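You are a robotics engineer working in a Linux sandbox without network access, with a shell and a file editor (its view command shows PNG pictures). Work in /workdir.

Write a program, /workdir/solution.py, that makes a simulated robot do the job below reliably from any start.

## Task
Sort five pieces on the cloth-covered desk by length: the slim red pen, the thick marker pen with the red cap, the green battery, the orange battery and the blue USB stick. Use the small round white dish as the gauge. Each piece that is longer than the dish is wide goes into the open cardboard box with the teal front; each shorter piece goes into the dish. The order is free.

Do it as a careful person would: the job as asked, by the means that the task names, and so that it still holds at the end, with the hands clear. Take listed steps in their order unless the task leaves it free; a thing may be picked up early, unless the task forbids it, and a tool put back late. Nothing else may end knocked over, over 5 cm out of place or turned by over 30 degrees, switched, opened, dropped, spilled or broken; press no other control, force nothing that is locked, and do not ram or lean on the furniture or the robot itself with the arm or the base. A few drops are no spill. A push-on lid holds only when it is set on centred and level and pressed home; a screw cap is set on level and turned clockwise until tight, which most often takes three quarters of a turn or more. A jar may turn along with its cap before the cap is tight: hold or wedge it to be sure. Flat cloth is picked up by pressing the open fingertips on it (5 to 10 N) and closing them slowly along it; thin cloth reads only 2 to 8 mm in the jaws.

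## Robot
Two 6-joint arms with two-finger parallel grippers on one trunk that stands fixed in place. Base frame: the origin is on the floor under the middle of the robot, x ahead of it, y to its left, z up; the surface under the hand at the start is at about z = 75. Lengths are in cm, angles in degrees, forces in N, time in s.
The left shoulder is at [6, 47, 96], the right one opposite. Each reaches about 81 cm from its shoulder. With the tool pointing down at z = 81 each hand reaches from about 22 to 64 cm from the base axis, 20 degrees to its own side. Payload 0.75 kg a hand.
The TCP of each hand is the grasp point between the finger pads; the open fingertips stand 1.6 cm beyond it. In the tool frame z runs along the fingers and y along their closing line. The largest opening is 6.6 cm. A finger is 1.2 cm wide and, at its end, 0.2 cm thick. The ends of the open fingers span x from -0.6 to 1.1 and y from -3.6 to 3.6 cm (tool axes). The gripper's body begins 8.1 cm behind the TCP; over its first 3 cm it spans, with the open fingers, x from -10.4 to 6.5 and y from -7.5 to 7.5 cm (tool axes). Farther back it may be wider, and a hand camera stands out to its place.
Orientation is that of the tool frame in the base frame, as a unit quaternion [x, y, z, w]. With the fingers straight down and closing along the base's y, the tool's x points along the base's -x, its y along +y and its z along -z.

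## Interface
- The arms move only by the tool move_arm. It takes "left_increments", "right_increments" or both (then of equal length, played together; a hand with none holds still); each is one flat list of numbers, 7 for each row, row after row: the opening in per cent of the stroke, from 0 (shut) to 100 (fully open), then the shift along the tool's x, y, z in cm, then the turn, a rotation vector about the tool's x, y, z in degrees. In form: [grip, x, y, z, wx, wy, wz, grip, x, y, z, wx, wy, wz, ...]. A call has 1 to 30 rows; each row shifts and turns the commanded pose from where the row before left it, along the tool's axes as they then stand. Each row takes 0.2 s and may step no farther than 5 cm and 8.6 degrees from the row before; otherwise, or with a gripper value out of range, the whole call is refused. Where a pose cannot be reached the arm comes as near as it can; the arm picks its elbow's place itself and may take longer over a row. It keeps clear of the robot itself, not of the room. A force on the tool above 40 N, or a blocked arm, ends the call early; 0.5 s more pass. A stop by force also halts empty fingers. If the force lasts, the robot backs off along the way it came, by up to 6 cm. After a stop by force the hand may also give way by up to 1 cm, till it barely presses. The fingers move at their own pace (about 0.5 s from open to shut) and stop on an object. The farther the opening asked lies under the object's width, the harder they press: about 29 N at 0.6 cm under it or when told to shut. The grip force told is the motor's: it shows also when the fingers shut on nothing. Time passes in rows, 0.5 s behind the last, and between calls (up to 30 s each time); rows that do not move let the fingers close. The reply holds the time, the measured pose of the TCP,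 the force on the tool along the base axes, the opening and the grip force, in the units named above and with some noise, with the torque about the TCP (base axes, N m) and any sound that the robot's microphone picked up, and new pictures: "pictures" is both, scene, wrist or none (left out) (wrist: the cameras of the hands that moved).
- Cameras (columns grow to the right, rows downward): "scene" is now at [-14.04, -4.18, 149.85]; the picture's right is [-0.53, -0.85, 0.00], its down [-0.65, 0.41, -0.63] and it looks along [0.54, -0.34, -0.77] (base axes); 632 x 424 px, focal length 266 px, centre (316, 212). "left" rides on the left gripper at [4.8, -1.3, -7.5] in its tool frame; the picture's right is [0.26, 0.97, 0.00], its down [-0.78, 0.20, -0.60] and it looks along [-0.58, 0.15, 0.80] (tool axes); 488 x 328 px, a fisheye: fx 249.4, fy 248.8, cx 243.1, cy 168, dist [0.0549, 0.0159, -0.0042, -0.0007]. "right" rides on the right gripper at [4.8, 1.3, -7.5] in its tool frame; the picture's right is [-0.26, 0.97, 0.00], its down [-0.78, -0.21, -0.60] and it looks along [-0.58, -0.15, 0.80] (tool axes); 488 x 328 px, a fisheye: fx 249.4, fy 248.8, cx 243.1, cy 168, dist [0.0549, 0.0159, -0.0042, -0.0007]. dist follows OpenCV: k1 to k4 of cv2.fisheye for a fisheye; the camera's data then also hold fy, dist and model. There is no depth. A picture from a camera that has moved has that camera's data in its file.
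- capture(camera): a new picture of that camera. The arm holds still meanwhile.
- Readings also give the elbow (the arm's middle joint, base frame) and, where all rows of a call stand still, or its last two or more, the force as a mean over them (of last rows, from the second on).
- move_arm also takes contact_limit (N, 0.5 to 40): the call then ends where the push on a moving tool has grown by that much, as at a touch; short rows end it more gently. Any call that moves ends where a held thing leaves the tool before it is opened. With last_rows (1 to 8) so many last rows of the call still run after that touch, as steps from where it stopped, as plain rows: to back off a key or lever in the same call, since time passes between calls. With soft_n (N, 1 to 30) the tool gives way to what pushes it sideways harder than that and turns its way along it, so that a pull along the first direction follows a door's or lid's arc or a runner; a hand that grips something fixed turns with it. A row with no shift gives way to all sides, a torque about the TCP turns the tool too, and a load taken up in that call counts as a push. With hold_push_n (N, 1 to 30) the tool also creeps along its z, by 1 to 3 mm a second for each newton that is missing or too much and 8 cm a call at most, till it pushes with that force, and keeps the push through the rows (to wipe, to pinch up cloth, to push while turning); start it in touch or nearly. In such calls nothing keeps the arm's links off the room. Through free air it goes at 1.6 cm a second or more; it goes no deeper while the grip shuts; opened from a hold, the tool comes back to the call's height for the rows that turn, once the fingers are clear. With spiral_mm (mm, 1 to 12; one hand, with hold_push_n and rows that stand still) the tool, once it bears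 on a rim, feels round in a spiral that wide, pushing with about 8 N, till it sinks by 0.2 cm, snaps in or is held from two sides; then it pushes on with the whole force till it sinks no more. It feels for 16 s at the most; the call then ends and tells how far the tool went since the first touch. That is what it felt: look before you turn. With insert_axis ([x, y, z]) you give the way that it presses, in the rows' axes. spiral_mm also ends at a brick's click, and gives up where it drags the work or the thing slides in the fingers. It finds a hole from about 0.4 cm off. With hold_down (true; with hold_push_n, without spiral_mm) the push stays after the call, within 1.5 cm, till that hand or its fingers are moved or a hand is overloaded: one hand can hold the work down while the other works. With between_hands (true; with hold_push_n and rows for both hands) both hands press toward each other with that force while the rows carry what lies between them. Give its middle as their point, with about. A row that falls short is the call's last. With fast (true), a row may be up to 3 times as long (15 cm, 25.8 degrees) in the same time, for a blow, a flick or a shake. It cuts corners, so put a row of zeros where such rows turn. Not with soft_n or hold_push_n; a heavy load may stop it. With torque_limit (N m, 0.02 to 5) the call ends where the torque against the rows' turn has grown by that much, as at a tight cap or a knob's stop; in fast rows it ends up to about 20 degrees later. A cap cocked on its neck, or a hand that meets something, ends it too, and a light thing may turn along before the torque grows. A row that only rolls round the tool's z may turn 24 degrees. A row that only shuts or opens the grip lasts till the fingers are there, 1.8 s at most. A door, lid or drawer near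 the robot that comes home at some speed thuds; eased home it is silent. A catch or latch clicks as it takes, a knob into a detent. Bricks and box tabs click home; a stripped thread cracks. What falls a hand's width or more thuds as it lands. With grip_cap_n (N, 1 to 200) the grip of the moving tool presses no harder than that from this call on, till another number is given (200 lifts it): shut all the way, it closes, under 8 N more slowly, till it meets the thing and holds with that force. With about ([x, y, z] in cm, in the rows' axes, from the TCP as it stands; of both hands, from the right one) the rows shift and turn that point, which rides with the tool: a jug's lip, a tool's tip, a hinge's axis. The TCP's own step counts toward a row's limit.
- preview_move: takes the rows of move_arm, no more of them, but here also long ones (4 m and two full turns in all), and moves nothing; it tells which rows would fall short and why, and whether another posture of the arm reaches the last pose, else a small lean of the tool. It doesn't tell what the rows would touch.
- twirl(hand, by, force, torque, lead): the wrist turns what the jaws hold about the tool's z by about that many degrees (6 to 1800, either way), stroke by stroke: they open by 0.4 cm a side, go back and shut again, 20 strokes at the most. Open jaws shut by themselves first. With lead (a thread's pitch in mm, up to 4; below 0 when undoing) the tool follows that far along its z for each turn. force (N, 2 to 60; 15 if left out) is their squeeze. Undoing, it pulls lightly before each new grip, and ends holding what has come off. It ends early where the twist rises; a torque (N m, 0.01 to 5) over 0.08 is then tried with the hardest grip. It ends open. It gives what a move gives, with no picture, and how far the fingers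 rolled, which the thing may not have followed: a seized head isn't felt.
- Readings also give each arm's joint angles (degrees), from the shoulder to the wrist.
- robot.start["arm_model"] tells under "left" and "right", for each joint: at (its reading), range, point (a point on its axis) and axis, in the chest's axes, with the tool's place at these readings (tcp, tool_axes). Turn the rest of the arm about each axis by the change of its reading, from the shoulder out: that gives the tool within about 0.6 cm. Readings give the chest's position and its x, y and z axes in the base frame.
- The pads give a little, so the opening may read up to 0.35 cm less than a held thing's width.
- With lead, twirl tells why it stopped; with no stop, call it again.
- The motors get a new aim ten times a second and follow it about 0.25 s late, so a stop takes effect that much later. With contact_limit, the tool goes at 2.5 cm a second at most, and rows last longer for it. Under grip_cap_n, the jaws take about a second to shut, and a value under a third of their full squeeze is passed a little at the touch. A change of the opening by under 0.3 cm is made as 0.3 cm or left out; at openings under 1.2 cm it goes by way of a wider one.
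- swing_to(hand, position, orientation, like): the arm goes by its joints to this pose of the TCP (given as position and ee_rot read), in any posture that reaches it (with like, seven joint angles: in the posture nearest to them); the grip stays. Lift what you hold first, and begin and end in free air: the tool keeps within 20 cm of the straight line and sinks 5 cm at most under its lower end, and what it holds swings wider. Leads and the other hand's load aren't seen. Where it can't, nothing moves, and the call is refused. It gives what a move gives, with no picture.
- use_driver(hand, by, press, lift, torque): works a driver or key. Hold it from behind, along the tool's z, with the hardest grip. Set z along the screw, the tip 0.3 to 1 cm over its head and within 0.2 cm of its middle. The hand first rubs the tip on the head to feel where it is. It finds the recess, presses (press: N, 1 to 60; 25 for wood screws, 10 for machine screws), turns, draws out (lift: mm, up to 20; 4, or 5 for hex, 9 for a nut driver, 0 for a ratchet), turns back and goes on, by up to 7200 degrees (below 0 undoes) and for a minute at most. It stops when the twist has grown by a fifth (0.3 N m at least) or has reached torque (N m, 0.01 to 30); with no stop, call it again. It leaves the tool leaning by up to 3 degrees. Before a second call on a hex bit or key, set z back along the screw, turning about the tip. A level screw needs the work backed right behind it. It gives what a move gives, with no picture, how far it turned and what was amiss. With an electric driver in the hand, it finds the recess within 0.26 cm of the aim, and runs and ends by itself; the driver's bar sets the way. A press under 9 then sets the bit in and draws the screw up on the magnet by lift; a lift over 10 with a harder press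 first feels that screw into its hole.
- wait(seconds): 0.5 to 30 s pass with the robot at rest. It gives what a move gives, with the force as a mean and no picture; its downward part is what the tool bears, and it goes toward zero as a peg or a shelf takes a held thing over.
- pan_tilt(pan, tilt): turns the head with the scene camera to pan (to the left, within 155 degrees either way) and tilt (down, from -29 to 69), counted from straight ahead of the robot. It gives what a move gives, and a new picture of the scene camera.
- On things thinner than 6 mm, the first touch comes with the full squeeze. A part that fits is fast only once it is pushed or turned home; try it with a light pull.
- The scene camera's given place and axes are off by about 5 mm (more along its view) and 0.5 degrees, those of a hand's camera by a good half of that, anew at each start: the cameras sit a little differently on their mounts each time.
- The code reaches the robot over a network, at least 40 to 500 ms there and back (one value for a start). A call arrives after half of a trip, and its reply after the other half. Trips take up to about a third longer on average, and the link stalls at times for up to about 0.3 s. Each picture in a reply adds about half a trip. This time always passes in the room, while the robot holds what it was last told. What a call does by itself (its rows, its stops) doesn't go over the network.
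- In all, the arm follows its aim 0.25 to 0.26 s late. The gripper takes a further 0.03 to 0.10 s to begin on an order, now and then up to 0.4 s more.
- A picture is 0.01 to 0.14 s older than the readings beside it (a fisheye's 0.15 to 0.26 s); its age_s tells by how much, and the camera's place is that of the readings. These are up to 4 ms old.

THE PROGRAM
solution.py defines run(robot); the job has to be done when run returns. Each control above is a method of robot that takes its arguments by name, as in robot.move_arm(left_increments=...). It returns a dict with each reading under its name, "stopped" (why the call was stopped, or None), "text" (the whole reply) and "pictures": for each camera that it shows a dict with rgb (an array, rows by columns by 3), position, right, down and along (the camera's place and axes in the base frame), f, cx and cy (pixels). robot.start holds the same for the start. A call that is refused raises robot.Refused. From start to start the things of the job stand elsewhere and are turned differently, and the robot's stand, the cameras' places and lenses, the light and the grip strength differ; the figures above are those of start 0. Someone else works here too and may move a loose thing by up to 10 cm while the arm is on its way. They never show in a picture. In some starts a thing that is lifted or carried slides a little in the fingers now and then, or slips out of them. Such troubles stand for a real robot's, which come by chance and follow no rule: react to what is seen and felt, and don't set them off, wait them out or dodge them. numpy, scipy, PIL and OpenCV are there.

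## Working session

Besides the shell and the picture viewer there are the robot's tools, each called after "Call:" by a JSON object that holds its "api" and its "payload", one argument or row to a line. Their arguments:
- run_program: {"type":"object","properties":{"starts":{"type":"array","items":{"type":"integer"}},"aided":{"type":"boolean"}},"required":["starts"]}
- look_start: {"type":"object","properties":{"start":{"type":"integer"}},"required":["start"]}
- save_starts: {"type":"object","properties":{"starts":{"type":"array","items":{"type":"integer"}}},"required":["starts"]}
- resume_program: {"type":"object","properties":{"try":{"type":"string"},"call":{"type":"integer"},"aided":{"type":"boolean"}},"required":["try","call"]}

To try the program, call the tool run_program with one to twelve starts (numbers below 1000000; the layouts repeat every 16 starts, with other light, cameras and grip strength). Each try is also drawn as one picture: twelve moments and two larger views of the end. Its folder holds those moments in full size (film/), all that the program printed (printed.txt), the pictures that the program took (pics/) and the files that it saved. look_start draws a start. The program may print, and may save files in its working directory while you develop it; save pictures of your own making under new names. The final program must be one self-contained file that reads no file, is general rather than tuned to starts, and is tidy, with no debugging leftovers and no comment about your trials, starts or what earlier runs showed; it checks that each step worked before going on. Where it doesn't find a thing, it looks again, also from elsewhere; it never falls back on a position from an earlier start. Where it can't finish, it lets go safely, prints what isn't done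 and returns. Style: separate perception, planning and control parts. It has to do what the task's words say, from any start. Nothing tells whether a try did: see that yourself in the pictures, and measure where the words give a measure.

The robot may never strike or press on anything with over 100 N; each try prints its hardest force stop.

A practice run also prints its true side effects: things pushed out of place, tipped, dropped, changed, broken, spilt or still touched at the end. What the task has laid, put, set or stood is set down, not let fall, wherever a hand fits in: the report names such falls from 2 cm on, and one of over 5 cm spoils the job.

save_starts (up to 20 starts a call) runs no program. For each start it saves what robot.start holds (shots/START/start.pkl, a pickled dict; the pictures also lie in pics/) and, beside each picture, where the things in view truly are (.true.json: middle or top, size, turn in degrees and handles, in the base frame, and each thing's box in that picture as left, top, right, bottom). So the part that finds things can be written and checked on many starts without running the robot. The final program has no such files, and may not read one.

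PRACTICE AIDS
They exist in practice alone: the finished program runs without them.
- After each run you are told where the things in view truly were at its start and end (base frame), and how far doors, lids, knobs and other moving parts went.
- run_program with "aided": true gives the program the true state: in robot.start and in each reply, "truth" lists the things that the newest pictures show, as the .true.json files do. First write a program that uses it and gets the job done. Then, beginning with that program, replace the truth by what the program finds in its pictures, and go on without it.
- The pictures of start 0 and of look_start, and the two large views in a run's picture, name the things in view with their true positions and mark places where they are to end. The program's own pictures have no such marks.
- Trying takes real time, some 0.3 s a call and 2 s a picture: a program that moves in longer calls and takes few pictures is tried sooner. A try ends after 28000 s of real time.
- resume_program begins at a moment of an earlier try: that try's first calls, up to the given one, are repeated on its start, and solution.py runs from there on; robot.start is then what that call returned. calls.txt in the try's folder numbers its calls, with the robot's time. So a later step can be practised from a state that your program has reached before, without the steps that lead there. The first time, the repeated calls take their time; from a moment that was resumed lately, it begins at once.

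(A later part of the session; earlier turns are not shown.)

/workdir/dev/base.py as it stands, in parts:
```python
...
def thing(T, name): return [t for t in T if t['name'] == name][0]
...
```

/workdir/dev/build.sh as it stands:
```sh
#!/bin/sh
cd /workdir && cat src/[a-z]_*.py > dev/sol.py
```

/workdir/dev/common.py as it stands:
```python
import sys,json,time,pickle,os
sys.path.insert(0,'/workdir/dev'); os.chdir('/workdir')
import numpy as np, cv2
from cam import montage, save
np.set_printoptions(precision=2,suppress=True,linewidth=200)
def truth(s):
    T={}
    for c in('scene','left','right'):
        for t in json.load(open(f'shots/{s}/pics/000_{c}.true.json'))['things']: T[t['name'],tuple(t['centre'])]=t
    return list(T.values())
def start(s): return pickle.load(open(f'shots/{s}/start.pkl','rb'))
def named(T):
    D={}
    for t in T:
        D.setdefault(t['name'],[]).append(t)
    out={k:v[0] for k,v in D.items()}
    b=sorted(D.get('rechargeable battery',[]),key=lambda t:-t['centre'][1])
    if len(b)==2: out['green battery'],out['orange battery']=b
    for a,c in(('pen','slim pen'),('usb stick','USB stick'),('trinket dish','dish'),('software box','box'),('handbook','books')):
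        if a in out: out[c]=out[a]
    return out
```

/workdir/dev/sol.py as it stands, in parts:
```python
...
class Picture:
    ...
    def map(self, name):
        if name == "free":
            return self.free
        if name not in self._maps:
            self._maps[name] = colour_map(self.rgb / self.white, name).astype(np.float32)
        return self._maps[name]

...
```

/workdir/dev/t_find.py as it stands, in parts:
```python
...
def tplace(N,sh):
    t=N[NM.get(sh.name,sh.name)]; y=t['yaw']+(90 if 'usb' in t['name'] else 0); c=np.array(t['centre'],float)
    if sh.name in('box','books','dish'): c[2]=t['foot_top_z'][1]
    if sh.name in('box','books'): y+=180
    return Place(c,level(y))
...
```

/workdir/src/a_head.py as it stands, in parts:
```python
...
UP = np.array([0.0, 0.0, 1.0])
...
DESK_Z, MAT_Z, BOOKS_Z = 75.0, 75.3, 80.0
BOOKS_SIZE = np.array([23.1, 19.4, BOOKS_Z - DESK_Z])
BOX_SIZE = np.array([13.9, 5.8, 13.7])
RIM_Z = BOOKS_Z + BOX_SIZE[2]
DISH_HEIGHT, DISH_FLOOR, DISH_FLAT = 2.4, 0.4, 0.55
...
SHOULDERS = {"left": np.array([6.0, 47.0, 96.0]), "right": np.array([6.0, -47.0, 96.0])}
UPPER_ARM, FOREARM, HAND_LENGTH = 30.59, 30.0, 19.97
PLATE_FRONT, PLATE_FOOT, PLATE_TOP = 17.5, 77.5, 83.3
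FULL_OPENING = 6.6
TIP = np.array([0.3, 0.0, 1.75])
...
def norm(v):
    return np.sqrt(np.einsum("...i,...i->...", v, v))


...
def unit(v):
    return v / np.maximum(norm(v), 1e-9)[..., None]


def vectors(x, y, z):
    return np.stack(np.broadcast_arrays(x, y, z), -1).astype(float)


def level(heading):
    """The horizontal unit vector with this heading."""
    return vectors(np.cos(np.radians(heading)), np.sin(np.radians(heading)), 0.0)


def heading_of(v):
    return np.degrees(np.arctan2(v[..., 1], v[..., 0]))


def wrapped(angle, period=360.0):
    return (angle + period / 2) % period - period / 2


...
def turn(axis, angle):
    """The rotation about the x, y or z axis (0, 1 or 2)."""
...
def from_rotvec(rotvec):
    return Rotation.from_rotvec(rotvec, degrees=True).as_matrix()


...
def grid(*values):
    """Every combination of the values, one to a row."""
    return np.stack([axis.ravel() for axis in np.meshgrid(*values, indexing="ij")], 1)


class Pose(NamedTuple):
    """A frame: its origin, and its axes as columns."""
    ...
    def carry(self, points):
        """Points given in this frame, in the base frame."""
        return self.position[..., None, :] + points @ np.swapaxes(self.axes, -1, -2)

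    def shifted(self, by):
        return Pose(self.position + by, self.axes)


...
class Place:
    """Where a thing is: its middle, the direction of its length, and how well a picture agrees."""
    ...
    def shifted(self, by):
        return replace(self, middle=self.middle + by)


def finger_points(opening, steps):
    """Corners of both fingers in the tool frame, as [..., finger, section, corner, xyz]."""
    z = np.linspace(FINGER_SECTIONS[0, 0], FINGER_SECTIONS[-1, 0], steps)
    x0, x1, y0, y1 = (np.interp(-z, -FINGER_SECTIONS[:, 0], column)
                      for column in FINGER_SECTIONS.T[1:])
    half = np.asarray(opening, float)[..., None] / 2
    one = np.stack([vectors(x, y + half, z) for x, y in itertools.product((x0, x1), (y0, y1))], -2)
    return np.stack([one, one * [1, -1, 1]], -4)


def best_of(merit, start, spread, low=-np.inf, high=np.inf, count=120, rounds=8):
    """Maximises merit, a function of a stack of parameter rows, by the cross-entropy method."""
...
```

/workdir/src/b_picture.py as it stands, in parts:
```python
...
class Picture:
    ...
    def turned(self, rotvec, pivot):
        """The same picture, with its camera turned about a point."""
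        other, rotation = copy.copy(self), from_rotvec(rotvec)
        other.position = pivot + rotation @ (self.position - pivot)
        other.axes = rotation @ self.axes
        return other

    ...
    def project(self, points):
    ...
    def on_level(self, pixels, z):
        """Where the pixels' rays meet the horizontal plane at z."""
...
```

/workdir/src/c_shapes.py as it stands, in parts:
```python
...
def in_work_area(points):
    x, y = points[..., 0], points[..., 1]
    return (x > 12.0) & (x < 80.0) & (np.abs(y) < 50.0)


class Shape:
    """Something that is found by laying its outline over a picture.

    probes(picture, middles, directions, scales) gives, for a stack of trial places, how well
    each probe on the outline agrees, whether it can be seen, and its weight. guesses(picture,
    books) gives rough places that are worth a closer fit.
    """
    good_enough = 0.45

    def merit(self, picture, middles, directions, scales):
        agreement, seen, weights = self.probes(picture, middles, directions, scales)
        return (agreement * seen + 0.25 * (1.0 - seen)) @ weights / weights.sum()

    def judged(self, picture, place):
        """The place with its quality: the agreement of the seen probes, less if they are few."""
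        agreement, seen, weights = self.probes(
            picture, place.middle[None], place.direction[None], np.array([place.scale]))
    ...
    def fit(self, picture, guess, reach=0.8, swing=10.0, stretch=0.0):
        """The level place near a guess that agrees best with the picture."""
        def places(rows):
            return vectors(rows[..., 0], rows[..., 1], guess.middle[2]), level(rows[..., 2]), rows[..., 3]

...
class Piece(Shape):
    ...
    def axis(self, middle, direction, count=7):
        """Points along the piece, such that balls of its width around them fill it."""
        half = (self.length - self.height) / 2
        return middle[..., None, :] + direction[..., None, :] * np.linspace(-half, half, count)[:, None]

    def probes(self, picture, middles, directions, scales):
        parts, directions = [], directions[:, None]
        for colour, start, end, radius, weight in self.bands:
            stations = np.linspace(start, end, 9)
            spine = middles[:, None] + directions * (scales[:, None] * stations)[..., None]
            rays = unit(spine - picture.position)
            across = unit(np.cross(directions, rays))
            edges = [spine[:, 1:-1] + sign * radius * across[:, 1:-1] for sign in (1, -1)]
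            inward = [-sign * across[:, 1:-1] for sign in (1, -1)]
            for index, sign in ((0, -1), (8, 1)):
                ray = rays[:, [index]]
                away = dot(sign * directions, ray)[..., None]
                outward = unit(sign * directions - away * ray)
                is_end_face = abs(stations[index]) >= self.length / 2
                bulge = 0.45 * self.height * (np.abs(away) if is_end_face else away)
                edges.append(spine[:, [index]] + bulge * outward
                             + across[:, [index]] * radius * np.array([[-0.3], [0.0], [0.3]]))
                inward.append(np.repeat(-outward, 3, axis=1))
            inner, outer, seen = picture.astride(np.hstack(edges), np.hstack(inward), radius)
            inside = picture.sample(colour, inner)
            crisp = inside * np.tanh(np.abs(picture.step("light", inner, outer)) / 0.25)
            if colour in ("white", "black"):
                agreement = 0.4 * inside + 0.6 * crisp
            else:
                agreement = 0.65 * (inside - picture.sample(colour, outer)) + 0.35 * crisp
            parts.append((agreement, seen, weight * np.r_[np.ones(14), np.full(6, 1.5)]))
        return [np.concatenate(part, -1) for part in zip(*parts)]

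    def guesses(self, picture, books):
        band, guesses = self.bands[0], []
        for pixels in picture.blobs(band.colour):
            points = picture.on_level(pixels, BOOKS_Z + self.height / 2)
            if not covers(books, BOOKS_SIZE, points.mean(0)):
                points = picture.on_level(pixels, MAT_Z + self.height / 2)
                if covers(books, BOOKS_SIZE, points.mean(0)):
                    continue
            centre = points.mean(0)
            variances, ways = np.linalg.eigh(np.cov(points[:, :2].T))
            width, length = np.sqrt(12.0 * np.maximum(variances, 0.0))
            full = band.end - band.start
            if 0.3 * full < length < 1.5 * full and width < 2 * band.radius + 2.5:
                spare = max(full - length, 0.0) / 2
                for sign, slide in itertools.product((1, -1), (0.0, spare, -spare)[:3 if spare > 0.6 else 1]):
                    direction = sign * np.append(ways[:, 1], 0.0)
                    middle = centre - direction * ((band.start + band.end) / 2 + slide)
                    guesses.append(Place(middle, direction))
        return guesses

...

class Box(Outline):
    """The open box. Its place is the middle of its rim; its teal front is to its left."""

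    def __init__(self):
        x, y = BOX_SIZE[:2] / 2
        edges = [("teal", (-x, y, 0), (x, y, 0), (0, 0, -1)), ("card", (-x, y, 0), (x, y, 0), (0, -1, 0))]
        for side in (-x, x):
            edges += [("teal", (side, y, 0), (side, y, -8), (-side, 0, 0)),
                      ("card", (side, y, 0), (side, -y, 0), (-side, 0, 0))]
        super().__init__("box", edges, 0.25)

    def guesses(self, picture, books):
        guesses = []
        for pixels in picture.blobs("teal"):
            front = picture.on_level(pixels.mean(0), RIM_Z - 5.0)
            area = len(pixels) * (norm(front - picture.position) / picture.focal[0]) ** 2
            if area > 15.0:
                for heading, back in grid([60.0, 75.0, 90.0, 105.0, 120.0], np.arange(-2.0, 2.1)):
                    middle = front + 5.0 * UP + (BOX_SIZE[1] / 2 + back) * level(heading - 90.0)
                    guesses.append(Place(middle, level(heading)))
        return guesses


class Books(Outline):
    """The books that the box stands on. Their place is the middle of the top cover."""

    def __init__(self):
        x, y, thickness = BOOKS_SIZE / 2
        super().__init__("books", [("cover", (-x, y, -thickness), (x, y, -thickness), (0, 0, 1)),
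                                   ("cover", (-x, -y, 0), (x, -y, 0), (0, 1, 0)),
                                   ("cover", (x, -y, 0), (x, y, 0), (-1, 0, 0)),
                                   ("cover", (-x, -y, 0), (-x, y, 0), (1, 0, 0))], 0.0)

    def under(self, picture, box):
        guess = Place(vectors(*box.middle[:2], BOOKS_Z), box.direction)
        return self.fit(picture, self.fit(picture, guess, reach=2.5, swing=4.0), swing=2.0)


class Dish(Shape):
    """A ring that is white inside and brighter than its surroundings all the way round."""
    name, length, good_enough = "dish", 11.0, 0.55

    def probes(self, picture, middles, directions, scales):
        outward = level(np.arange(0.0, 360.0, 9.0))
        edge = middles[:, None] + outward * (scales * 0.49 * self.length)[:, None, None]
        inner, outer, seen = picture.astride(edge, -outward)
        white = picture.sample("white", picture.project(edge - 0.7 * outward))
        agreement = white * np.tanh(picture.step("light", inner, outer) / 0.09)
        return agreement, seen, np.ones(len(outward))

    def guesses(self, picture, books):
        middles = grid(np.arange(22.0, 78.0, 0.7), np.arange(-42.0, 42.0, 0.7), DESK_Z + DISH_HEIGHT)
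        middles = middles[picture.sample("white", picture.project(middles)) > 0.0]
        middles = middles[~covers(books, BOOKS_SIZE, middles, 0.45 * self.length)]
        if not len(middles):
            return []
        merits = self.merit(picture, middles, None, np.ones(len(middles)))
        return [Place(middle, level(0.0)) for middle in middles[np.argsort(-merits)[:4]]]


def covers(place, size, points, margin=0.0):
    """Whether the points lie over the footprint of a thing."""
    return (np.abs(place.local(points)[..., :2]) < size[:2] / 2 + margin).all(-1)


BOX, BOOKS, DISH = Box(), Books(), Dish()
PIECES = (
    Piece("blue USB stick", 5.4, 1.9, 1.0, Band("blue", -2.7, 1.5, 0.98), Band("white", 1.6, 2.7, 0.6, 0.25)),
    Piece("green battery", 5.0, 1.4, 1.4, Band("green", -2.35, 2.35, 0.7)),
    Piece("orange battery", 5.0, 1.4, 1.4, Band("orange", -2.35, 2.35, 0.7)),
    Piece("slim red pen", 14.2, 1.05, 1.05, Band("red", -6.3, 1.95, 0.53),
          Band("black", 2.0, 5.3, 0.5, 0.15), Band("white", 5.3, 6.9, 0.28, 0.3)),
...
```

```bash
cd /workdir; python3 - <<'E'
p='src/c_shapes.py'; s=open(p).read()
s=s.replace("agreement = 0.4 * inside + 0.6 * crisp","agreement = inside - 0.6 + 0.6 * crisp")
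s=s.replace("    good_enough = 0.45\n","    good_enough = 0.55\n")
s=s.replace('''class Dish(Shape):''','''class Mat(Outline):
    """The black mat: ground that is known to be free of other things."""

    def __init__(self):
        corners = np.array([(1, 1, 0), (-1, 1, 0), (-1, -1, 0), (1, -1, 0)]) * MAT_SIZE / 2
        super().__init__("mat", [("black", a, b, -a - b)
                                 for a, b in zip(corners, np.roll(corners, 1, 0))], 0.4)

    def guesses(self, picture, books):
        middles = grid(np.arange(22.0, 66.0, 0.7), np.arange(-35.0, 35.0, 0.7), MAT_Z)
        directions = np.broadcast_to(books.direction, middles.shape)
        merits = self.merit(picture, middles, directions, np.ones(len(middles)))
        return [Place(middle, books.direction) for middle in middles[np.argsort(-merits)[:3]]]


class Dish(Shape):''')
s=s.replace("BOX, BOOKS, DISH = Box(), Books(), Dish()","BOX, BOOKS, MAT, DISH = Box(), Books(), Mat(), Dish()\nRIM = Rim()")
a=s.index('class Box(Outline):'); b=s.index('    def guesses',a)
s=s[:a]+'''class Box(Outline):
    """The box by its teal front. Its place is the middle of its rim, with the front to its left."""

    def __init__(self):
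        x, y = BOX_SIZE[:2] / 2
        super().__init__("box", [("teal", (-x, y, 0), (x, y, 0), (0, 0, -1)),
                                 ("teal", (-x, y, 0), (-x, y, -8), (1, 0, 0)),
                                 ("teal", (x, y, 0), (x, y, -8), (-1, 0, 0))], 0.4)

'''+s[b:]
s=s.replace('''class Books(Outline):''','''class Rim(Outline):
    """The box as a hand sees it from above: an opening lined with brown card."""

    def __init__(self):
        x, y = BOX_SIZE[:2] / 2
        super().__init__("rim", [("card", (-x, y, 0), (x, y, 0), (0, -1, 0)),
                                 ("card", (-x, y, 0), (-x, -y, 0), (1, 0, 0)),
                                 ("card", (x, y, 0), (x, -y, 0), (-1, 0, 0))], 0.3)

    def around(self, picture, box):
        fits = [self.fit(picture, box.shifted(shift), reach=1.0, swing=4.0)
                for shift in grid([-1.2, 1.2], [-1.2, 1.2], 0.0)]
        best = max(fits, key=lambda fit: fit.quality)
        return best if best.quality >= self.good_enough else None


class Books(Outline):''')
s=s.replace('''def covers(place, size, points, margin=0.0):
    """Whether the points lie over the footprint of a thing."""
    return (np.abs(place.local(points)[..., :2]) < size[:2] / 2 + margin).all(-1)


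''','')
s=s.replace("if not covers(books, BOOKS_SIZE, points.mean(0)):","if beside(books, BOOKS_SIZE, points.mean(0)) > 0.0:").replace("if covers(books, BOOKS_SIZE, points.mean(0)):","if beside(books, BOOKS_SIZE, points.mean(0)) < 0.0:")
s=s.replace("middles[~covers(books, BOOKS_SIZE, middles, 0.45 * self.length)]","middles[beside(books, BOOKS_SIZE, middles) > 0.4 * self.length]")
s=s.replace('''        merits = self.merit(picture, middles, None, np.ones(len(middles)))
        return [Place(middle, level(0.0)) for middle in middles[np.argsort(-merits)[:4]]]''','''        merits, guesses = self.merit(picture, middles, None, np.ones(len(middles))), []
        for _ in range(5):
            guesses.append(Place(middles[merits.argmax()], level(0.0)))
            merits[norm(middles - guesses[-1].middle) < 3.0] = -np.inf
        return guesses''')
open(p,'w').write(s)
p='src/a_head.py'; s=open(p).read()
s=s.replace("BOX_SIZE =","MAT_SIZE = np.array([21.2, 26.2, MAT_Z - DESK_Z])\nBOX_SIZE =")
s=s.replace('''def finger_points(''','''def outside(*excesses):
    """The signed distance from a box, given by how far a point exceeds it along each axis."""
    excesses = np.broadcast_arrays(*excesses)
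    return (np.sqrt(sum(np.maximum(excess, 0.0) ** 2 for excess in excesses))
            + np.minimum(np.maximum.reduce(excesses), 0.0))


def beside(place, size, points):
    """The signed horizontal distance from the footprint of a rectangular thing."""
    local = place.local(points)
    return outside(np.abs(local[..., 0]) - size[0] / 2, np.abs(local[..., 1]) - size[1] / 2)


def finger_points(''')
open(p,'w').write(s)
E
cat > src/d_scene.py <<'E'
# ======================================================================================
# Perception: the scene
# ======================================================================================

class View(NamedTuple):
    """A picture of a hand's camera, and where the motors read the hand to be."""
    picture: Picture
    hand: Pose

    def twisted(self, twist):
        return self.picture.turned(twist, self.hand.position)


class Scene:
    """Where the things are. Two errors of the robot's senses are estimated along the way: the
    shift of all that the head camera sees, and the twist of a hand against its readings."""

    def __init__(self):
        self.places = {}
        self.by_head = set()
        self.shift, self.shift_doubt = np.zeros(3), 1.2

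    def knows_layout(self):
        return all(shape in self.places for shape in (BOX, BOOKS, MAT, DISH))

    def note(self, shape, place, by_head=False):
        if place is not None:
            self.places[shape] = place
            (self.by_head.add if by_head else self.by_head.discard)(shape)
        return place

    def forget(self, shape):
        self.places.pop(shape, None)

    def on_cloth(self, points):
        """Whether the points lie on the part of the desk that the job takes up."""
        return in_work_area(points) & ((beside(self.places[MAT], MAT_SIZE, points) < 14.0)
                                       | (beside(self.places[BOOKS], BOOKS_SIZE, points) < 10.0))

    def find(self, shape, picture, within=np.inf):
        """Looks for the dish or a piece, at most so far from where it was last seen."""
        return shape.find(picture, self.places[BOOKS], self.places.get(shape), within, self.on_cloth)

    def survey(self, picture, pieces):
        """Takes in a picture of the head camera. What it doesn't show keeps its last place."""
        box = self.note(BOX, BOX.find(picture, near=self.places.get(BOX)), True)
        if box is not None and MAT not in self.places:
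            books = self.note(BOOKS, BOOKS.under(picture, box), True)
            self.note(MAT, MAT.find(picture, books), True)
        if MAT in self.places:
            for shape in (DISH, *pieces):
                self.note(shape, self.find(shape, picture), True)

    def register(self, views, shapes, twist):
        """Estimates the hand's twist and the head camera's shift from things that both see.
        Moves the scene by the shift and returns the twist."""
        tracks = []
        for shape in shapes:
            found = [(view, self.find(shape, view.twisted(twist), 4.5)) for view in views]
            tracks.append((shape, [(view, view.twisted(twist).project(place.middle), place.middle)
                                   for view, place in found if place is not None]))

        def misfits(x):
            rows = [(x[:3] - twist) / 3.0, x[3:5] / self.shift_doubt, x[5:] / 0.5]
            for shape, sightings in tracks:
                spots = [(view.twisted(x[:3]).on_level(pixel, middle[2] + x[5])[:2],
                          0.012 * norm(middle - view.picture.position))
                         for view, pixel, middle in sightings]
                if shape in self.by_head:
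                    spots.append((self.places[shape].middle[:2] + x[3:5], 0.3))
                rows += [np.arcsinh((a - b) / np.hypot(doubt_a, doubt_b))
                         for (a, doubt_a), (b, doubt_b) in itertools.combinations(spots, 2)]
            return np.concatenate(rows)

        x = least_squares(misfits, np.r_[twist, 0.0, 0.0, 0.0]).x
        shift = vectors(x[3], x[4], 0.0)
        self.shift = self.shift + shift
        self.places = {shape: place.shifted(shift) if shape in self.by_head else place
                       for shape, place in self.places.items()}
        if sum(len(sightings) for shape, sightings in tracks if shape in self.by_head) >= 4:
            self.shift_doubt = 0.3
        return x[:3]

    def in_dish(self, piece):
        dish, place = self.places[DISH], self.places.get(piece)
        return place is not None and norm((place.middle - dish.middle)[:2]) < 0.36 * DISH.length


def measured_length(shape, picture, place):
    """The length of a piece, or the width of the dish, as the picture shows it."""
    return shape.length * shape.fit(picture, place, reach=0.3, swing=3.0, stretch=0.08).scale


E
cat > src/e_model.py <<'E'
# ======================================================================================
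# Planning: the arm, and what is in its way
# ======================================================================================

def tool_axes(heading, tilt=0.0, roll=0.0):
    """Fingers down and the camera facing the heading; then the fingers tilted toward the
    heading and rolled about it."""
    return turn(2, heading) @ turn(0, roll) @ turn(1, 180.0 - np.asarray(tilt, float))


def wrist_offset(side, pose):
    return pose.position - HAND_LENGTH * pose.axes[..., 2] - SHOULDERS[side]


def joints_of(side, pose):
    """Waist, lean of upper arm and forearm from the vertical, and the wrist's three angles."""
    wrist = wrist_offset(side, pose)
    reach = np.clip(norm(wrist), 5.0, UPPER_ARM + FOREARM)
    waist, lean = heading_of(wrist), np.degrees(np.arccos(unit(wrist)[..., 2]))

    def corner(own, other):
        return np.degrees(np.arccos(np.clip((own ** 2 + reach ** 2 - other ** 2) / (2 * own * reach), -1, 1)))

    upper, fore = lean - corner(UPPER_ARM, FOREARM), lean + corner(FOREARM, UPPER_ARM)
    m = np.swapaxes(turn(2, waist) @ turn(1, fore), -1, -2) @ pose.axes
    angles = np.degrees([np.arctan2(m[..., 1, 2], m[..., 0, 2]), np.arccos(np.clip(m[..., 2, 2], -1, 1)),
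                         np.arctan2(m[..., 2, 1], -m[..., 2, 0])])
    return np.stack([waist, upper, fore, *angles], -1)


def links_of(side, joints):
    """The elbow, the wrist and the tool's pose at these joint angles."""
    waist, upper, fore, swivel, bend, spin = np.moveaxis(joints, -1, 0)
    elbow = SHOULDERS[side] + UPPER_ARM * (turn(2, waist) @ turn(1, upper))[..., 2]
    forearm = turn(2, waist) @ turn(1, fore)
    wrist = elbow + FOREARM * forearm[..., 2]
    axes = forearm @ turn(2, swivel) @ turn(1, bend) @ turn(2, spin)
    return elbow, wrist, Pose(wrist + HAND_LENGTH * axes[..., 2], axes)


def joint_slack(side, pose):
    """How far, in degrees, a pose stays from the joints' limits and from singular postures."""
    _, upper, _, swivel, bend, spin = np.moveaxis(joints_of(side, pose), -1, 0)
    stretch = UPPER_ARM + FOREARM - norm(wrist_offset(side, pose))
    camera_off_forearm = np.maximum(88.0 - bend, 112.0 - np.abs(spin))
    return np.minimum.reduce([80.5 - upper, 5.0 * (stretch - 0.7), (bend - 12.0) / 2, 123.0 - bend,
                              170.0 - np.abs(swivel), 170.0 - np.abs(spin), camera_off_forearm])


def hand_balls():
    """Balls (x, y, z, radius) in the tool frame that cover the hand behind the fingers."""
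    rail = grid([-1.3, 1.6], np.linspace(-6.7, 6.7, 8), [-8.6, -10.4], 1.15)
    front_camera = grid(5.4, [-1.3, 1.3], [-8.1, -10.0], 1.4)
    rear_camera = grid([-9.2, -6.0], [-2.8, 0.0, 2.8], [-10.2, -12.5], 1.4)
    motor = grid(0.0, 0.0, [-13.0, -16.5, -20.0], 3.6)
    return np.vstack([rail, front_camera, rear_camera, motor])


HAND_BALLS = hand_balls()
# Balls along the forearm: distance from the wrist, and radius.
FOREARM_BALLS = np.array([(4.0, 3.9), (7.0, 4.3), (10.0, 4.3), (14.0, 2.8), (17.0, 2.5),
                          (20.0, 2.5), (23.0, 2.5), (27.0, 3.0)])


class Obstacles:
    """Distances from the things of a scene, leaving out the piece that is being handled."""
    CLUTTER_Z = DESK_Z + 4.0

    def __init__(self, scene, handled=None):
        self.box, self.books, self.mat, self.dish = (scene.places[shape] for shape in (BOX, BOOKS, MAT, DISH))
        self.lid = self.box.shifted(BOX_SIZE[1] * level(heading_of(self.box.direction) - 90.0))
        self.back = max(self.dish.middle[0] + DISH.length / 2, self.books.middle[0] + 18.0) + 4.0
        self.pieces = [(piece, scene.places[piece]) for piece in PIECES
                       if piece is not handled and piece in scene.places]

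    def from_fixtures(self, points):
        """From the robot's plate, books, box and lid, and the unknown back of the desk."""
        x, z = points[..., 0], points[..., 2]
        return np.minimum.reduce([
            outside(x - PLATE_FRONT, z - PLATE_TOP), self.back - x,
            outside(beside(self.books, BOOKS_SIZE, points), z - BOOKS_Z),
            outside(beside(self.box, BOX_SIZE, points), z - RIM_Z),
            outside(beside(self.lid, BOX_SIZE, points), z - RIM_Z - 1.2)])

    def from_dish(self, points):
        radius, rim = norm((points - self.dish.middle)[..., :2]), DISH.length / 2
        run, rise = rim * (1.0 - DISH_FLAT), DISH_HEIGHT - DISH_FLOOR
        above = points[..., 2] - DESK_Z - DISH_FLOOR
        slope = (above * run - (radius - rim + run) * rise) / np.hypot(run, rise)
        return np.where(radius < rim, np.minimum(above, np.maximum(slope, above - rise)),
                        outside(radius - rim, above - rise))

    def from_pieces(self, points):
        nearest = np.full(points.shape[:-1], 50.0)
        for piece, place in self.pieces:
            excess = np.abs(place.local(points)) - np.array([piece.length, piece.width, piece.height]) / 2
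            nearest = np.minimum(nearest, outside(*np.moveaxis(excess, -1, 0)))
        return nearest

    def from_clutter(self, points):
        """From low things that may stand anywhere off the mat."""
        z = points[..., 2]
        return np.minimum(outside(-beside(self.mat, MAT_SIZE, points), z - self.CLUTTER_Z), z - MAT_Z - 1.5)

    def from_all(self, points):
        return np.minimum.reduce([self.from_fixtures(points), self.from_dish(points), self.from_clutter(points)])

    def arm_room(self, side, pose):
        """The least distance of hand and forearm, less what is uncertain about their places."""
        elbow, wrist, _ = links_of(side, joints_of(side, pose))
        forearm = wrist[..., None, :] + unit(elbow - wrist)[..., None, :] * FOREARM_BALLS[:, :1]
        radii = np.r_[HAND_BALLS[:, 3] + 0.03 * norm(HAND_BALLS[:, :3]), FOREARM_BALLS[:, 1] + 0.6]
        balls = np.concatenate([pose.carry(HAND_BALLS[:, :3]), forearm], -2)
        return (self.from_all(balls) - radii).min(-1)


def fingers_at(pose, opening):
    points = finger_points(opening, 9)
    return pose.carry(points.reshape(*points.shape[:-4], -1, 3))


def held_points(piece, hold, pose):
    return pose.carry(piece.axis(hold.middle, hold.direction))


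E
cat > src/f_plan.py <<'E'
# ======================================================================================
# Planning: grasps, releases, views and paths
# ======================================================================================

NEAR_LOOK, FAR_LOOK, HOVER = 4.0, 13.0, 8.0
PARKED = {side: Pose(SHOULDERS[side] + [24.0, 0.0, 20.0], tool_axes(0.0)) for side in SIDES}
EASY, FEASIBLE = 5.0, 9.0


def crowding(room):
    """The cost of a clearance: 3 at none, 1 at half a centimetre, next to nothing at two."""
    return 3.0 * np.exp(-np.maximum(room, 0.0) / 0.45) - 12.0 * np.minimum(room, 0.0)


@dataclass(frozen=True)
class Move:
    """A pose at which the fingers shut or open, the way that leads to it, and what it costs.
    numbers are the planner's own parameters, from which it can take the plan up again."""
    pose: Pose
    way: np.ndarray
    opening: float
    cost: float
    numbers: np.ndarray

    def back(self, distance):
        return self.pose.shifted(-distance * self.way)


class Planner:
    """Plans for one arm and one piece. Poses are true ones; the twist gives the motors' pose."""

    def __init__(self, scene, side, twist, piece=None):
        self.side, self.piece, self.obstacles = side, piece, Obstacles(scene, piece)
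        self.untwist = from_rotvec(-twist)

    def slack(self, pose):
        return joint_slack(self.side, Pose(pose.position, self.untwist @ pose.axes))

    def line_of(self, pose, way, distances):
        """The poses so far back along the way, as [distance, trial]."""
        positions = pose.position - np.reshape(distances, (-1, 1, 1)) * way
        return Pose(positions, np.broadcast_to(pose.axes, positions.shape + (3,)))

    def arm_cost(self, line):
        slack = self.slack(line).min(0)
        return (crowding(self.obstacles.arm_room(self.side, line).min(0))
                + 2.5 * np.exp(-np.maximum(slack, 0.0) / 2.5) - 4.0 * np.minimum(slack, 0.0))

    def azimuth(self, point):
        return heading_of(point - SHOULDERS[self.side])

    def grasp(self, place, is_long, sense, tilt, tilt_spread=0.0):
        """A grasp across the piece, facing along it (sense 1) or against it (-1). A long piece is
        taken near its rear end, so that most of it will reach into the box."""
        piece, obstacles = self.piece, self.obstacles
        heading, floor = heading_of(sense * place.direction), place.middle[2] - piece.height / 2
        if is_long:
            ideal, less, more = piece.length / 2 - 3.0, 2.2, 0.6
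        else:
            ideal, less, more = -sense * (piece.bands[0].start + piece.bands[0].end) / 2, 1.0, 1.0

        def poses(rows):
            lean, roll, opening, rear = rows.T
            axes = tool_axes(heading, lean, roll)
            pose = Pose(place.middle - rear[:, None] * level(heading) - axes @ TIP, axes)
            spare = fingers_at(pose, opening)[..., 2].min(-1) - floor
            return pose.shifted(-axes[..., 2] * (spare / axes[:, 2, 2])[:, None]), tool_axes(heading, lean)[..., 2]

        def merit(rows):
            lean, roll, opening, rear = rows.T
            line = self.line_of(*poses(rows), [0.0, NEAR_LOOK, 8.5, FAR_LOOK])
            fingers = fingers_at(line, opening)
            bite = piece.height / 2 - (opening / 2 + 0.2) * np.abs(np.sin(np.radians(roll)))
            return -(self.arm_cost(line) + crowding(obstacles.from_fixtures(fingers).min((0, 2)))
                     + crowding(obstacles.from_dish(fingers[0]).min(-1) + 0.2)
                     + crowding(np.maximum(obstacles.from_pieces(fingers[0]).min(-1), -0.4) + 0.45)
                     + crowding((opening - piece.width) / 2) + crowding(4.0 * bite - 0.6)
                     + 0.4 * (lean / 40.0) ** 2 + 0.3 * (roll / 15.0) ** 2 + 0.4 * (rear - ideal) ** 2
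                     + 0.02 * (lean - tilt) ** 2 + 0.05 * opening)

        row, value = best_of(merit, [tilt, 0.0, piece.width + 2.0, ideal], [tilt_spread, 10.0, 0.7, 0.6],
                             [-25.0, -26.0, piece.width + 0.9, ideal - less],
                             [46.0, 26.0, piece.width + 3.0, ideal + more], count=48, rounds=6)
        pose, way = poses(row[None])
        return Move(Pose(pose.position[0], pose.axes[0]), way[0], row[2], -value, np.array([sense, row[0]]))

    def lay(self, hold, centre, spot_cost, before=None):
        """A pose in which the held piece is just above the ground, somewhere around the centre."""
        piece, obstacles, opening = self.piece, self.obstacles, self.piece.width + 1.1

        def poses(rows):
            heading, tilt, roll, x, y, lift = rows.T
            axes = tool_axes(heading, tilt, roll)
            return Pose(centre + vectors(x, y, lift + piece.height / 2) - axes @ hold.middle, axes)

        def merit(rows):
            pose = poses(rows)
            line = self.line_of(pose, pose.axes[..., 2], [0.0, 3.0, HOVER])
            fingers, rod = fingers_at(line, opening)[:2], held_points(piece, hold, line)[:2]

            def room(points):
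                return np.minimum.reduce([obstacles.from_fixtures(points) - 1.0, obstacles.from_dish(points),
                                          obstacles.from_pieces(points), points[..., 2] - MAT_Z]).min((0, 2))

            slope = (pose.axes @ hold.direction)[:, 2]
            return -(self.arm_cost(line) + crowding(room(fingers) + 0.35)
                     + crowding(room(rod) - piece.height / 2 + 0.45) + spot_cost(rod[0])
                     + 0.4 * rows[:, 5] ** 2 + 2.0 * slope ** 2
                     + 0.2 * (rows[:, 1] / 40.0) ** 2 + 0.3 * (rows[:, 2] / 20.0) ** 2)

        if before is None:
            start, spread = [self.azimuth(centre), 20.0, 0.0, 0.0, 0.0, 1.0], [35.0, 15.0, 10.0, 2.0, 2.0, 0.5]
        else:
            start, spread = before.numbers, [5.0, 4.0, 3.0, 0.7, 0.7, 0.4]
        row, value = best_of(merit, start, spread, [-400, -50, -35, -12, -12, 0.2], [400, 55, 35, 12, 12, 7.0],
                             count=100, rounds=10)
        pose = poses(row[None])
        return Move(Pose(pose.position[0], pose.axes[0]), pose.axes[0, :, 2], opening, -value, row)

    def into_dish(self, hold, before=None):
        centre = vectors(*self.obstacles.dish.middle[:2], DESK_Z + DISH_FLOOR)

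        def off_centre(rod):
            radii = norm((rod - centre)[..., :2])
            return np.maximum(radii.max(-1) - 2.9, 0.0) ** 2 + np.maximum(radii.mean(-1) - 2.6, 0.0) ** 2

        return self.lay(hold, centre, off_centre, before)

    def onto_mat(self, hold):
        """Lays the piece on open ground, in line with the other arm and near to it."""
        mat, other = self.obstacles.mat, SHOULDERS[SIDES[self.side == "left"]]

        def awkward(rod):
            middle, direction = rod.mean(-2), unit(rod[:, -1] - rod[:, 0])
            room = np.minimum(self.obstacles.from_fixtures(rod) - 6.0, self.obstacles.from_pieces(rod) - 3.0)
            room = np.minimum(room, -beside(mat, MAT_SIZE, rod) - 1.0).min(-1)
            return (crowding(room / 2 + 0.7) + 0.08 * (norm(middle - other) - norm(mat.middle - other) + 10.0)
                    + 0.5 * np.cross(direction, unit(middle - other))[:, 2] ** 2)

        return self.lay(hold, mat.middle, awkward)

    def into_box(self, hold, before=None):
        """A pose just above the rim, with the piece hanging into the box and the jaws across it."""
        piece, box = self.piece, self.obstacles.box
        down = np.sign(-hold.direction[0] + hold.direction[2]) * hold.direction
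        opening, heading = piece.width + 2.0, heading_of(box.direction)

        def poses(rows):
            skew, tilt, along, lift = rows.T
            axes = tool_axes(heading + skew, tilt)
            middle = box.middle + along[:, None] * box.direction - axes @ hold.middle
            return Pose(vectors(middle[:, 0], middle[:, 1], RIM_Z + lift), axes)

        def merit(rows):
            pose = poses(rows)
            line = self.line_of(pose, -UP, [0.0, piece.length])
            rod = held_points(piece, hold, pose)
            local = np.abs(box.local(rod)) + piece.width / 2
            foot = rod[..., 2].min(-1) - piece.height / 2 - BOOKS_Z
            slope = np.degrees(np.arcsin(-(pose.axes @ down)[:, 2]))
            return -(self.arm_cost(line) + crowding(self.obstacles.from_fixtures(fingers_at(pose, opening)).min(-1))
                     + crowding(0.6 * (BOX_SIZE[0] / 2 - local[..., 0].max(-1)))
                     + crowding(BOX_SIZE[1] / 2 - local[..., 1].max(-1)) + crowding(foot - 1.0)
                     + 0.02 * foot ** 2 + 0.0012 * (slope - 82.0) ** 2 + 0.4 * (wrapped(rows[:, 0], 180) / 25.0) ** 2)

        if before is None:
            starts, spread = [[0.0, -60.0, 0.0, 3.0], [180.0, -60.0, 0.0, 3.0]], [12.0, 15.0, 2.0, 1.0]
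        else:
            starts, spread = [before.numbers], [3.0, 12.0, 1.5, 1.0]
        row, value = max((best_of(merit, start, spread, [-40, -100, -5, 0], [220, 15, 5, 8], count=64)
                          for start in starts), key=lambda result: result[1])
        pose = poses(row[None])
        return Move(Pose(pose.position[0], pose.axes[0]), -UP, opening, -value, row)

    def view_of(self, spot):
        """A pose from which the hand's camera looks down at a spot, past the open fingers."""
        def poses(rows):
            axes = tool_axes(rows[:, 0], rows[:, 1])
            return Pose(spot - axes @ [-2.0, 0.0, 0.0] - rows[:, 2:] * axes[..., 2], axes)

        def merit(rows):
            pose = poses(rows)
            eye = pose.carry(np.array([[4.8, 0.0, -7.5]]))
            sight = spot + np.linspace(0.06, 0.9, 14)[:, None] * (eye - spot)
            room = np.minimum(self.obstacles.from_all(fingers_at(pose, FULL_OPENING)).min(-1),
                              self.obstacles.arm_room(self.side, pose))
            return -(self.arm_cost(self.line_of(pose, UP, [0.0])) + crowding(room - 2.5)
                     + crowding(self.obstacles.from_fixtures(sight).min(-1) + 0.3)
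                     + (rows[:, 1] / 40.0) ** 2 + ((rows[:, 2] - 20.0) / 10.0) ** 2)

        row, value = best_of(merit, [self.azimuth(spot), 10.0, 22.0], [30.0, 15.0, 4.0], count=64)
        pose = poses(row[None])
        return Move(Pose(pose.position[0], pose.axes[0]), pose.axes[0, :, 2], FULL_OPENING, -value, row)

    def raised(self, pose, z):
        """The pose lifted to a height, and drawn toward the shoulder if it is out of reach there."""
        pose = pose.shifted(max(z - pose.position[2], 0.0) * UP)
        wrist = wrist_offset(self.side, pose)
        excess = norm(wrist[:2]) - np.sqrt(max(57.0 ** 2 - wrist[2] ** 2, 100.0))
        return pose.shifted(-max(excess, 0.0) * level(heading_of(wrist)))

    def leg(self, start, end, straight):
        """Poses from one to another in which the joints turn evenly, or the tool goes straight."""
        first, last = (joints_of(self.side, Pose(pose.position, self.untwist @ pose.axes)) for pose in (start, end))
        count = int(max(np.abs(last - first).max() / 4.5, norm(end.position - start.position) / 2.2)) + 1
        shares = np.linspace(0.0, 1.0, count + 1)[1:, None]
        swept = links_of(self.side, first + shares * (last - first))[2]
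        positions = start.position + shares * (end.position - start.position) if straight else swept.position
        return Pose(positions, self.untwist.T @ swept.axes)

    def path(self, start, end, opening, hold=None):
        """The lowest route that keeps well clear of everything, as a stack of poses, or None."""
        def rated(stops, straight):
            legs = [self.leg(a, b, straight) for a, b in zip(stops, stops[1:])]
            poses = Pose(*(np.concatenate(part) for part in zip(*legs)))
            points = fingers_at(poses, opening)
            if hold is not None:
                points = np.concatenate([points, held_points(self.piece, hold, poses) - UP], -2)
            room = np.minimum(self.obstacles.arm_room(self.side, poses), self.obstacles.from_all(points).min(-1))
            from_ends = np.minimum(norm(poses.position - start.position) + max(room[0], 0.0) * 2.0,
                                   norm(poses.position - end.position) + max(room[-1], 0.0) * 2.0)
            short = np.minimum(3.5, 0.4 * from_ends) - room
            slack = self.slack(poses)
            joints = joints_of(self.side, Pose(poses.position, self.untwist @ poses.axes))
            jump = np.abs(np.diff(joints, axis=0)).max(initial=0.0)
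            fault = (max(short.max(), min(room[0], room[-1], 0.0) * -1.0) + min(room[0], room[-1], 0.0)
                     + max(min(slack[0], slack[-1], 0.0) - slack.min(), 0.0) + 0.2 * max(jump - 12.0, 0.0))
            return 4.0 * fault + 0.02 * len(room) + 0.5 * (not straight), fault, poses

        routes = [[start, end]]
        for z in (100.0, 106.0, 112.0, 118.0, 124.0):
            up, over = self.raised(start, z), self.raised(end, z)
            routes += [[start, up, over, end], [start, up, end], [start, over, end]]
        _, fault, poses = min((rated(stops, straight) for stops in routes for straight in (True, False)),
                              key=lambda rating: rating[0])
        return poses if fault < 2.0 else None


class Transfer(NamedTuple):
    """A plan for one piece: which arm takes it how, and where it lets go of it."""
    side: str
    grasp: Move
    release: Move
    goal: Shape


def hold_of(place, pose):
    """A piece's place in the frame of the tool."""
    return Place((place.middle - pose.position) @ pose.axes, place.direction @ pose.axes)


def plan_transfer(scene, twists, piece, goal):
    """The cheapest way to take a piece to its goal. If there is none, a way to take it to a
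    handier spot on the mat; failing that, None."""
    place = scene.places[piece]
    planners = {side: Planner(scene, side, twists[side], piece) for side in SIDES}
    grasps = [(side, planners[side].grasp(place, goal is BOX, sense, tilt))
              for side in SIDES for sense in (1, -1) for tilt in (-15.0, 0.0, 15.0, 28.0, 40.0)]
    grasps = sorted((pair for pair in grasps if pair[1].cost < FEASIBLE), key=lambda pair: pair[1].cost)

    def cheapest(target, release_of):
        best, least = None, np.inf
        for side, grasp in grasps[:8]:
            if grasp.cost + 1.5 < least:
                release = release_of(planners[side], hold_of(place, grasp.pose))
                if release.cost < FEASIBLE and grasp.cost + release.cost < least:
                    best, least = Transfer(side, grasp, release, target), grasp.cost + release.cost
        return best

    return (cheapest(goal, Planner.into_box if goal is BOX else Planner.into_dish)
            or cheapest(MAT, Planner.onto_mat))


E
cat > dev/t_plan.py <<'E'
from t_find import *
def tscene(s):
    N=named(truth(s)); sc=Scene(); b=np.array(N['box']['centre'])
    for sh in (BOX,DISH,*PIECES): sc.note(sh,tplace(N,sh),True)
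    sc.note(BOOKS,Place(vectors(b[0]+.3,b[1]-.9,80),level(89.)),True); sc.note(MAT,Place(vectors(b[0]-4.4,b[1]+24.3,75.3),level(90.)),True)
    return sc
def f(a): return ' '.join('%.0f'%v if abs(v)>=10 else '%.1f'%v for v in a)
if __name__=='__main__':
  Z={s:np.zeros(3) for s in SIDES}
  for s in map(int,sys.argv[1:]):
    sc=tscene(s)
    for p in PIECES:
        t0=time.time(); goal=BOX if p.length>11 else DISH
        for attempt in range(2):
            T=plan_transfer(sc,Z,p,goal)
            if T is None: print(s,p.name,'NONE'); break
            pl=Planner(sc,T.side,Z[T.side],p); h=hold_of(sc.places[p],T.grasp.pose)
            a=pl.path(PARKED[T.side],T.grasp.back(FAR_LOOK),6.6); b=pl.path(T.grasp.back(FAR_LOOK),T.release.back(13.5 if T.goal is BOX else HOVER),p.width,h)
            roll=np.degrees(np.arcsin(T.grasp.pose.axes[2,1]))
            print(s,p.name[:6],T.side[0],T.goal.name,'g%.1f'%T.grasp.cost,f([*T.grasp.numbers,roll,T.grasp.opening]),'| r%.1f'%T.release.cost,f(T.release.numbers),'|',*[None if x is None else '%d/%.0f'%(len(x.position),x.position[:,2].max()) for x in(a,b)],'%.0fs'%(time.time()-t0))
            if T.goal is BOX: sc.forget(p); break
            m=T.release.pose.carry(h.middle[None])[0]; m[2]=75.4+p.height/2; d=T.release.pose.axes@h.direction; d[2]=0
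            sc.note(p,Place(m,unit(d)))
            if T.goal is DISH: break
E
sh dev/build.sh; python3 dev/t_plan.py 0 6 8 9 12 15
```

```text
0 blue U r dish g0.5 1.0 0.0 -0.0 4.7 | r0.9 73 5.8 -1.2 -0.7 0.1 1.0 | 26/115 9/90 1s
0 green  r dish g0.4 -1.0 15 -0.2 4.4 | r1.5 80 12 -8.9 -2.1 0.6 1.5 | 28/115 5/89 1s
0 orange r dish g1.0 -1.0 15 -6.5 3.6 | r1.5 63 16 -2.3 1.3 -1.2 1.5 | 24/115 30/112 1s
0 slim r r box g0.4 -1.0 0.0 -0.0 4.0 | r1.1 180 -74 -0.1 3.8 | 25/118 35/111 1s
0 thick  r box g3.4 -1.0 0.0 -0.5 2.5 | r1.2 180 -74 -0.1 3.8 | 33/115 17/111 1s
6 blue U r dish g0.6 1.0 15 -0.0 4.7 | r1.4 21 28 -0.0 -0.4 -0.2 1.2 | 26/118 17/90 1s
6 green  r dish g1.3 -1.0 28 -7.2 4.1 | r1.6 -5.1 26 8.9 -0.6 -1.8 1.5 | 29/115 27/89 1s
6 orange r dish g0.7 1.0 28 -1.1 4.4 | r1.7 28 35 -4.3 -1.1 2.1 1.5 | 27/115 14/100 1s
6 slim r r box g0.4 1.0 0.0 0.0 4.0 | r1.1 180 -75 -0.1 3.8 | 22/115 25/111 1s
6 thick  r box g0.4 -1.0 0.0 -0.2 4.7 | r1.3 180 -74 -0.1 3.7 | 31/115 17/111 1s
8 blue U r dish g0.5 1.0 15 0.0 4.9 | r1.0 22 20 0.0 -0.3 -0.1 1.0 | 28/115 15/90 1s
8 green  r dish g0.6 -1.0 28 -1.0 4.4 | r1.6 48 22 -7.9 -1.7 1.4 1.5 | 29/115 13/89 1s
8 orange r dish g0.6 1.0 28 -0.0 4.4 | r1.6 -3.0 21 6.1 -0.1 -2.3 1.5 | 27/115 9/88 1s
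8 slim r r box g0.4 -1.0 0.0 -0.0 4.0 | r1.1 180 -74 -0.1 3.8 | 24/115 25/111 1s
8 thick  r box g0.7 1.0 0.0 -2.6 4.2 | r1.3 180 -74 -0.0 3.7 | 32/115 17/111 1s
9 blue U l dish g0.6 -1.0 15 0.0 4.9 | r1.6 -29 34 -0.1 -0.5 0.3 1.2 | 19/115 17/90 1s
9 green  l dish g0.4 1.0 15 0.0 4.4 | r2.1 -27 32 -6.3 0.8 2.2 1.6 | 20/115 16/90 1s
9 orange l dish g0.7 -1.0 28 2.2 4.4 | r1.7 -33 36 4.0 -1.3 -2.0 1.5 | 23/115 23/89 1s
9 slim r l box g0.4 -1.0 0.0 -0.0 4.0 | r1.2 9.5 -83 2.3 4.1 | 22/115 19/112 1s
9 thick  r box g0.5 -1.0 0.0 -3.1 4.4 | r1.3 180 -74 -0.1 3.7 | 22/115 29/111 1s
12 blue U l dish g0.6 -1.0 15 -0.0 4.6 | r1.3 -43 29 -0.1 -0.4 0.3 1.1 | 21/115 12/89 1s
12 green  l dish g0.8 1.0 28 -0.5 4.4 | r1.6 -49 29 6.2 -1.8 -1.4 1.5 | 21/115 18/89 1s
12 orange l dish g0.8 -1.0 28 -3.8 4.4 | r1.5 -40 28 -2.7 1.0 1.8 1.5 | 27/115 21/89 1s
12 slim r r box g0.4 1.0 0.0 0.0 4.0 | r1.1 180 -74 -0.1 3.8 | 25/115 23/111 1s
12 thick  r box g0.8 1.0 0.0 3.5 4.0 | r1.3 180 -74 -0.1 3.7 | 17/114 27/111 1s
15 blue U l dish g0.5 1.0 0.0 0.0 4.9 | r0.9 -109 -0.4 6.8 -0.7 0.3 1.1 | 32/115 46/90 1s
15 green  l dish g0.4 1.0 0.0 0.0 4.4 | r1.7 -77 3.4 7.7 -2.1 -0.2 1.6 | 20/115 6/89 1s
15 orange l dish g0.5 -1.0 0.0 -3.6 4.4 | r1.6 -101 9.4 14 1.9 -0.9 1.4 | 32/115 46/90 1s
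15 slim r r box g0.4 -1.0 0.0 0.0 4.0 | r1.1 180 -75 -0.3 3.8 | 28/115 31/111 1s
15 thick  r box g2.5 1.0 0.0 -15 2.7 | r1.3 180 -74 -0.0 3.7 | 33/115 24/124 1s
```

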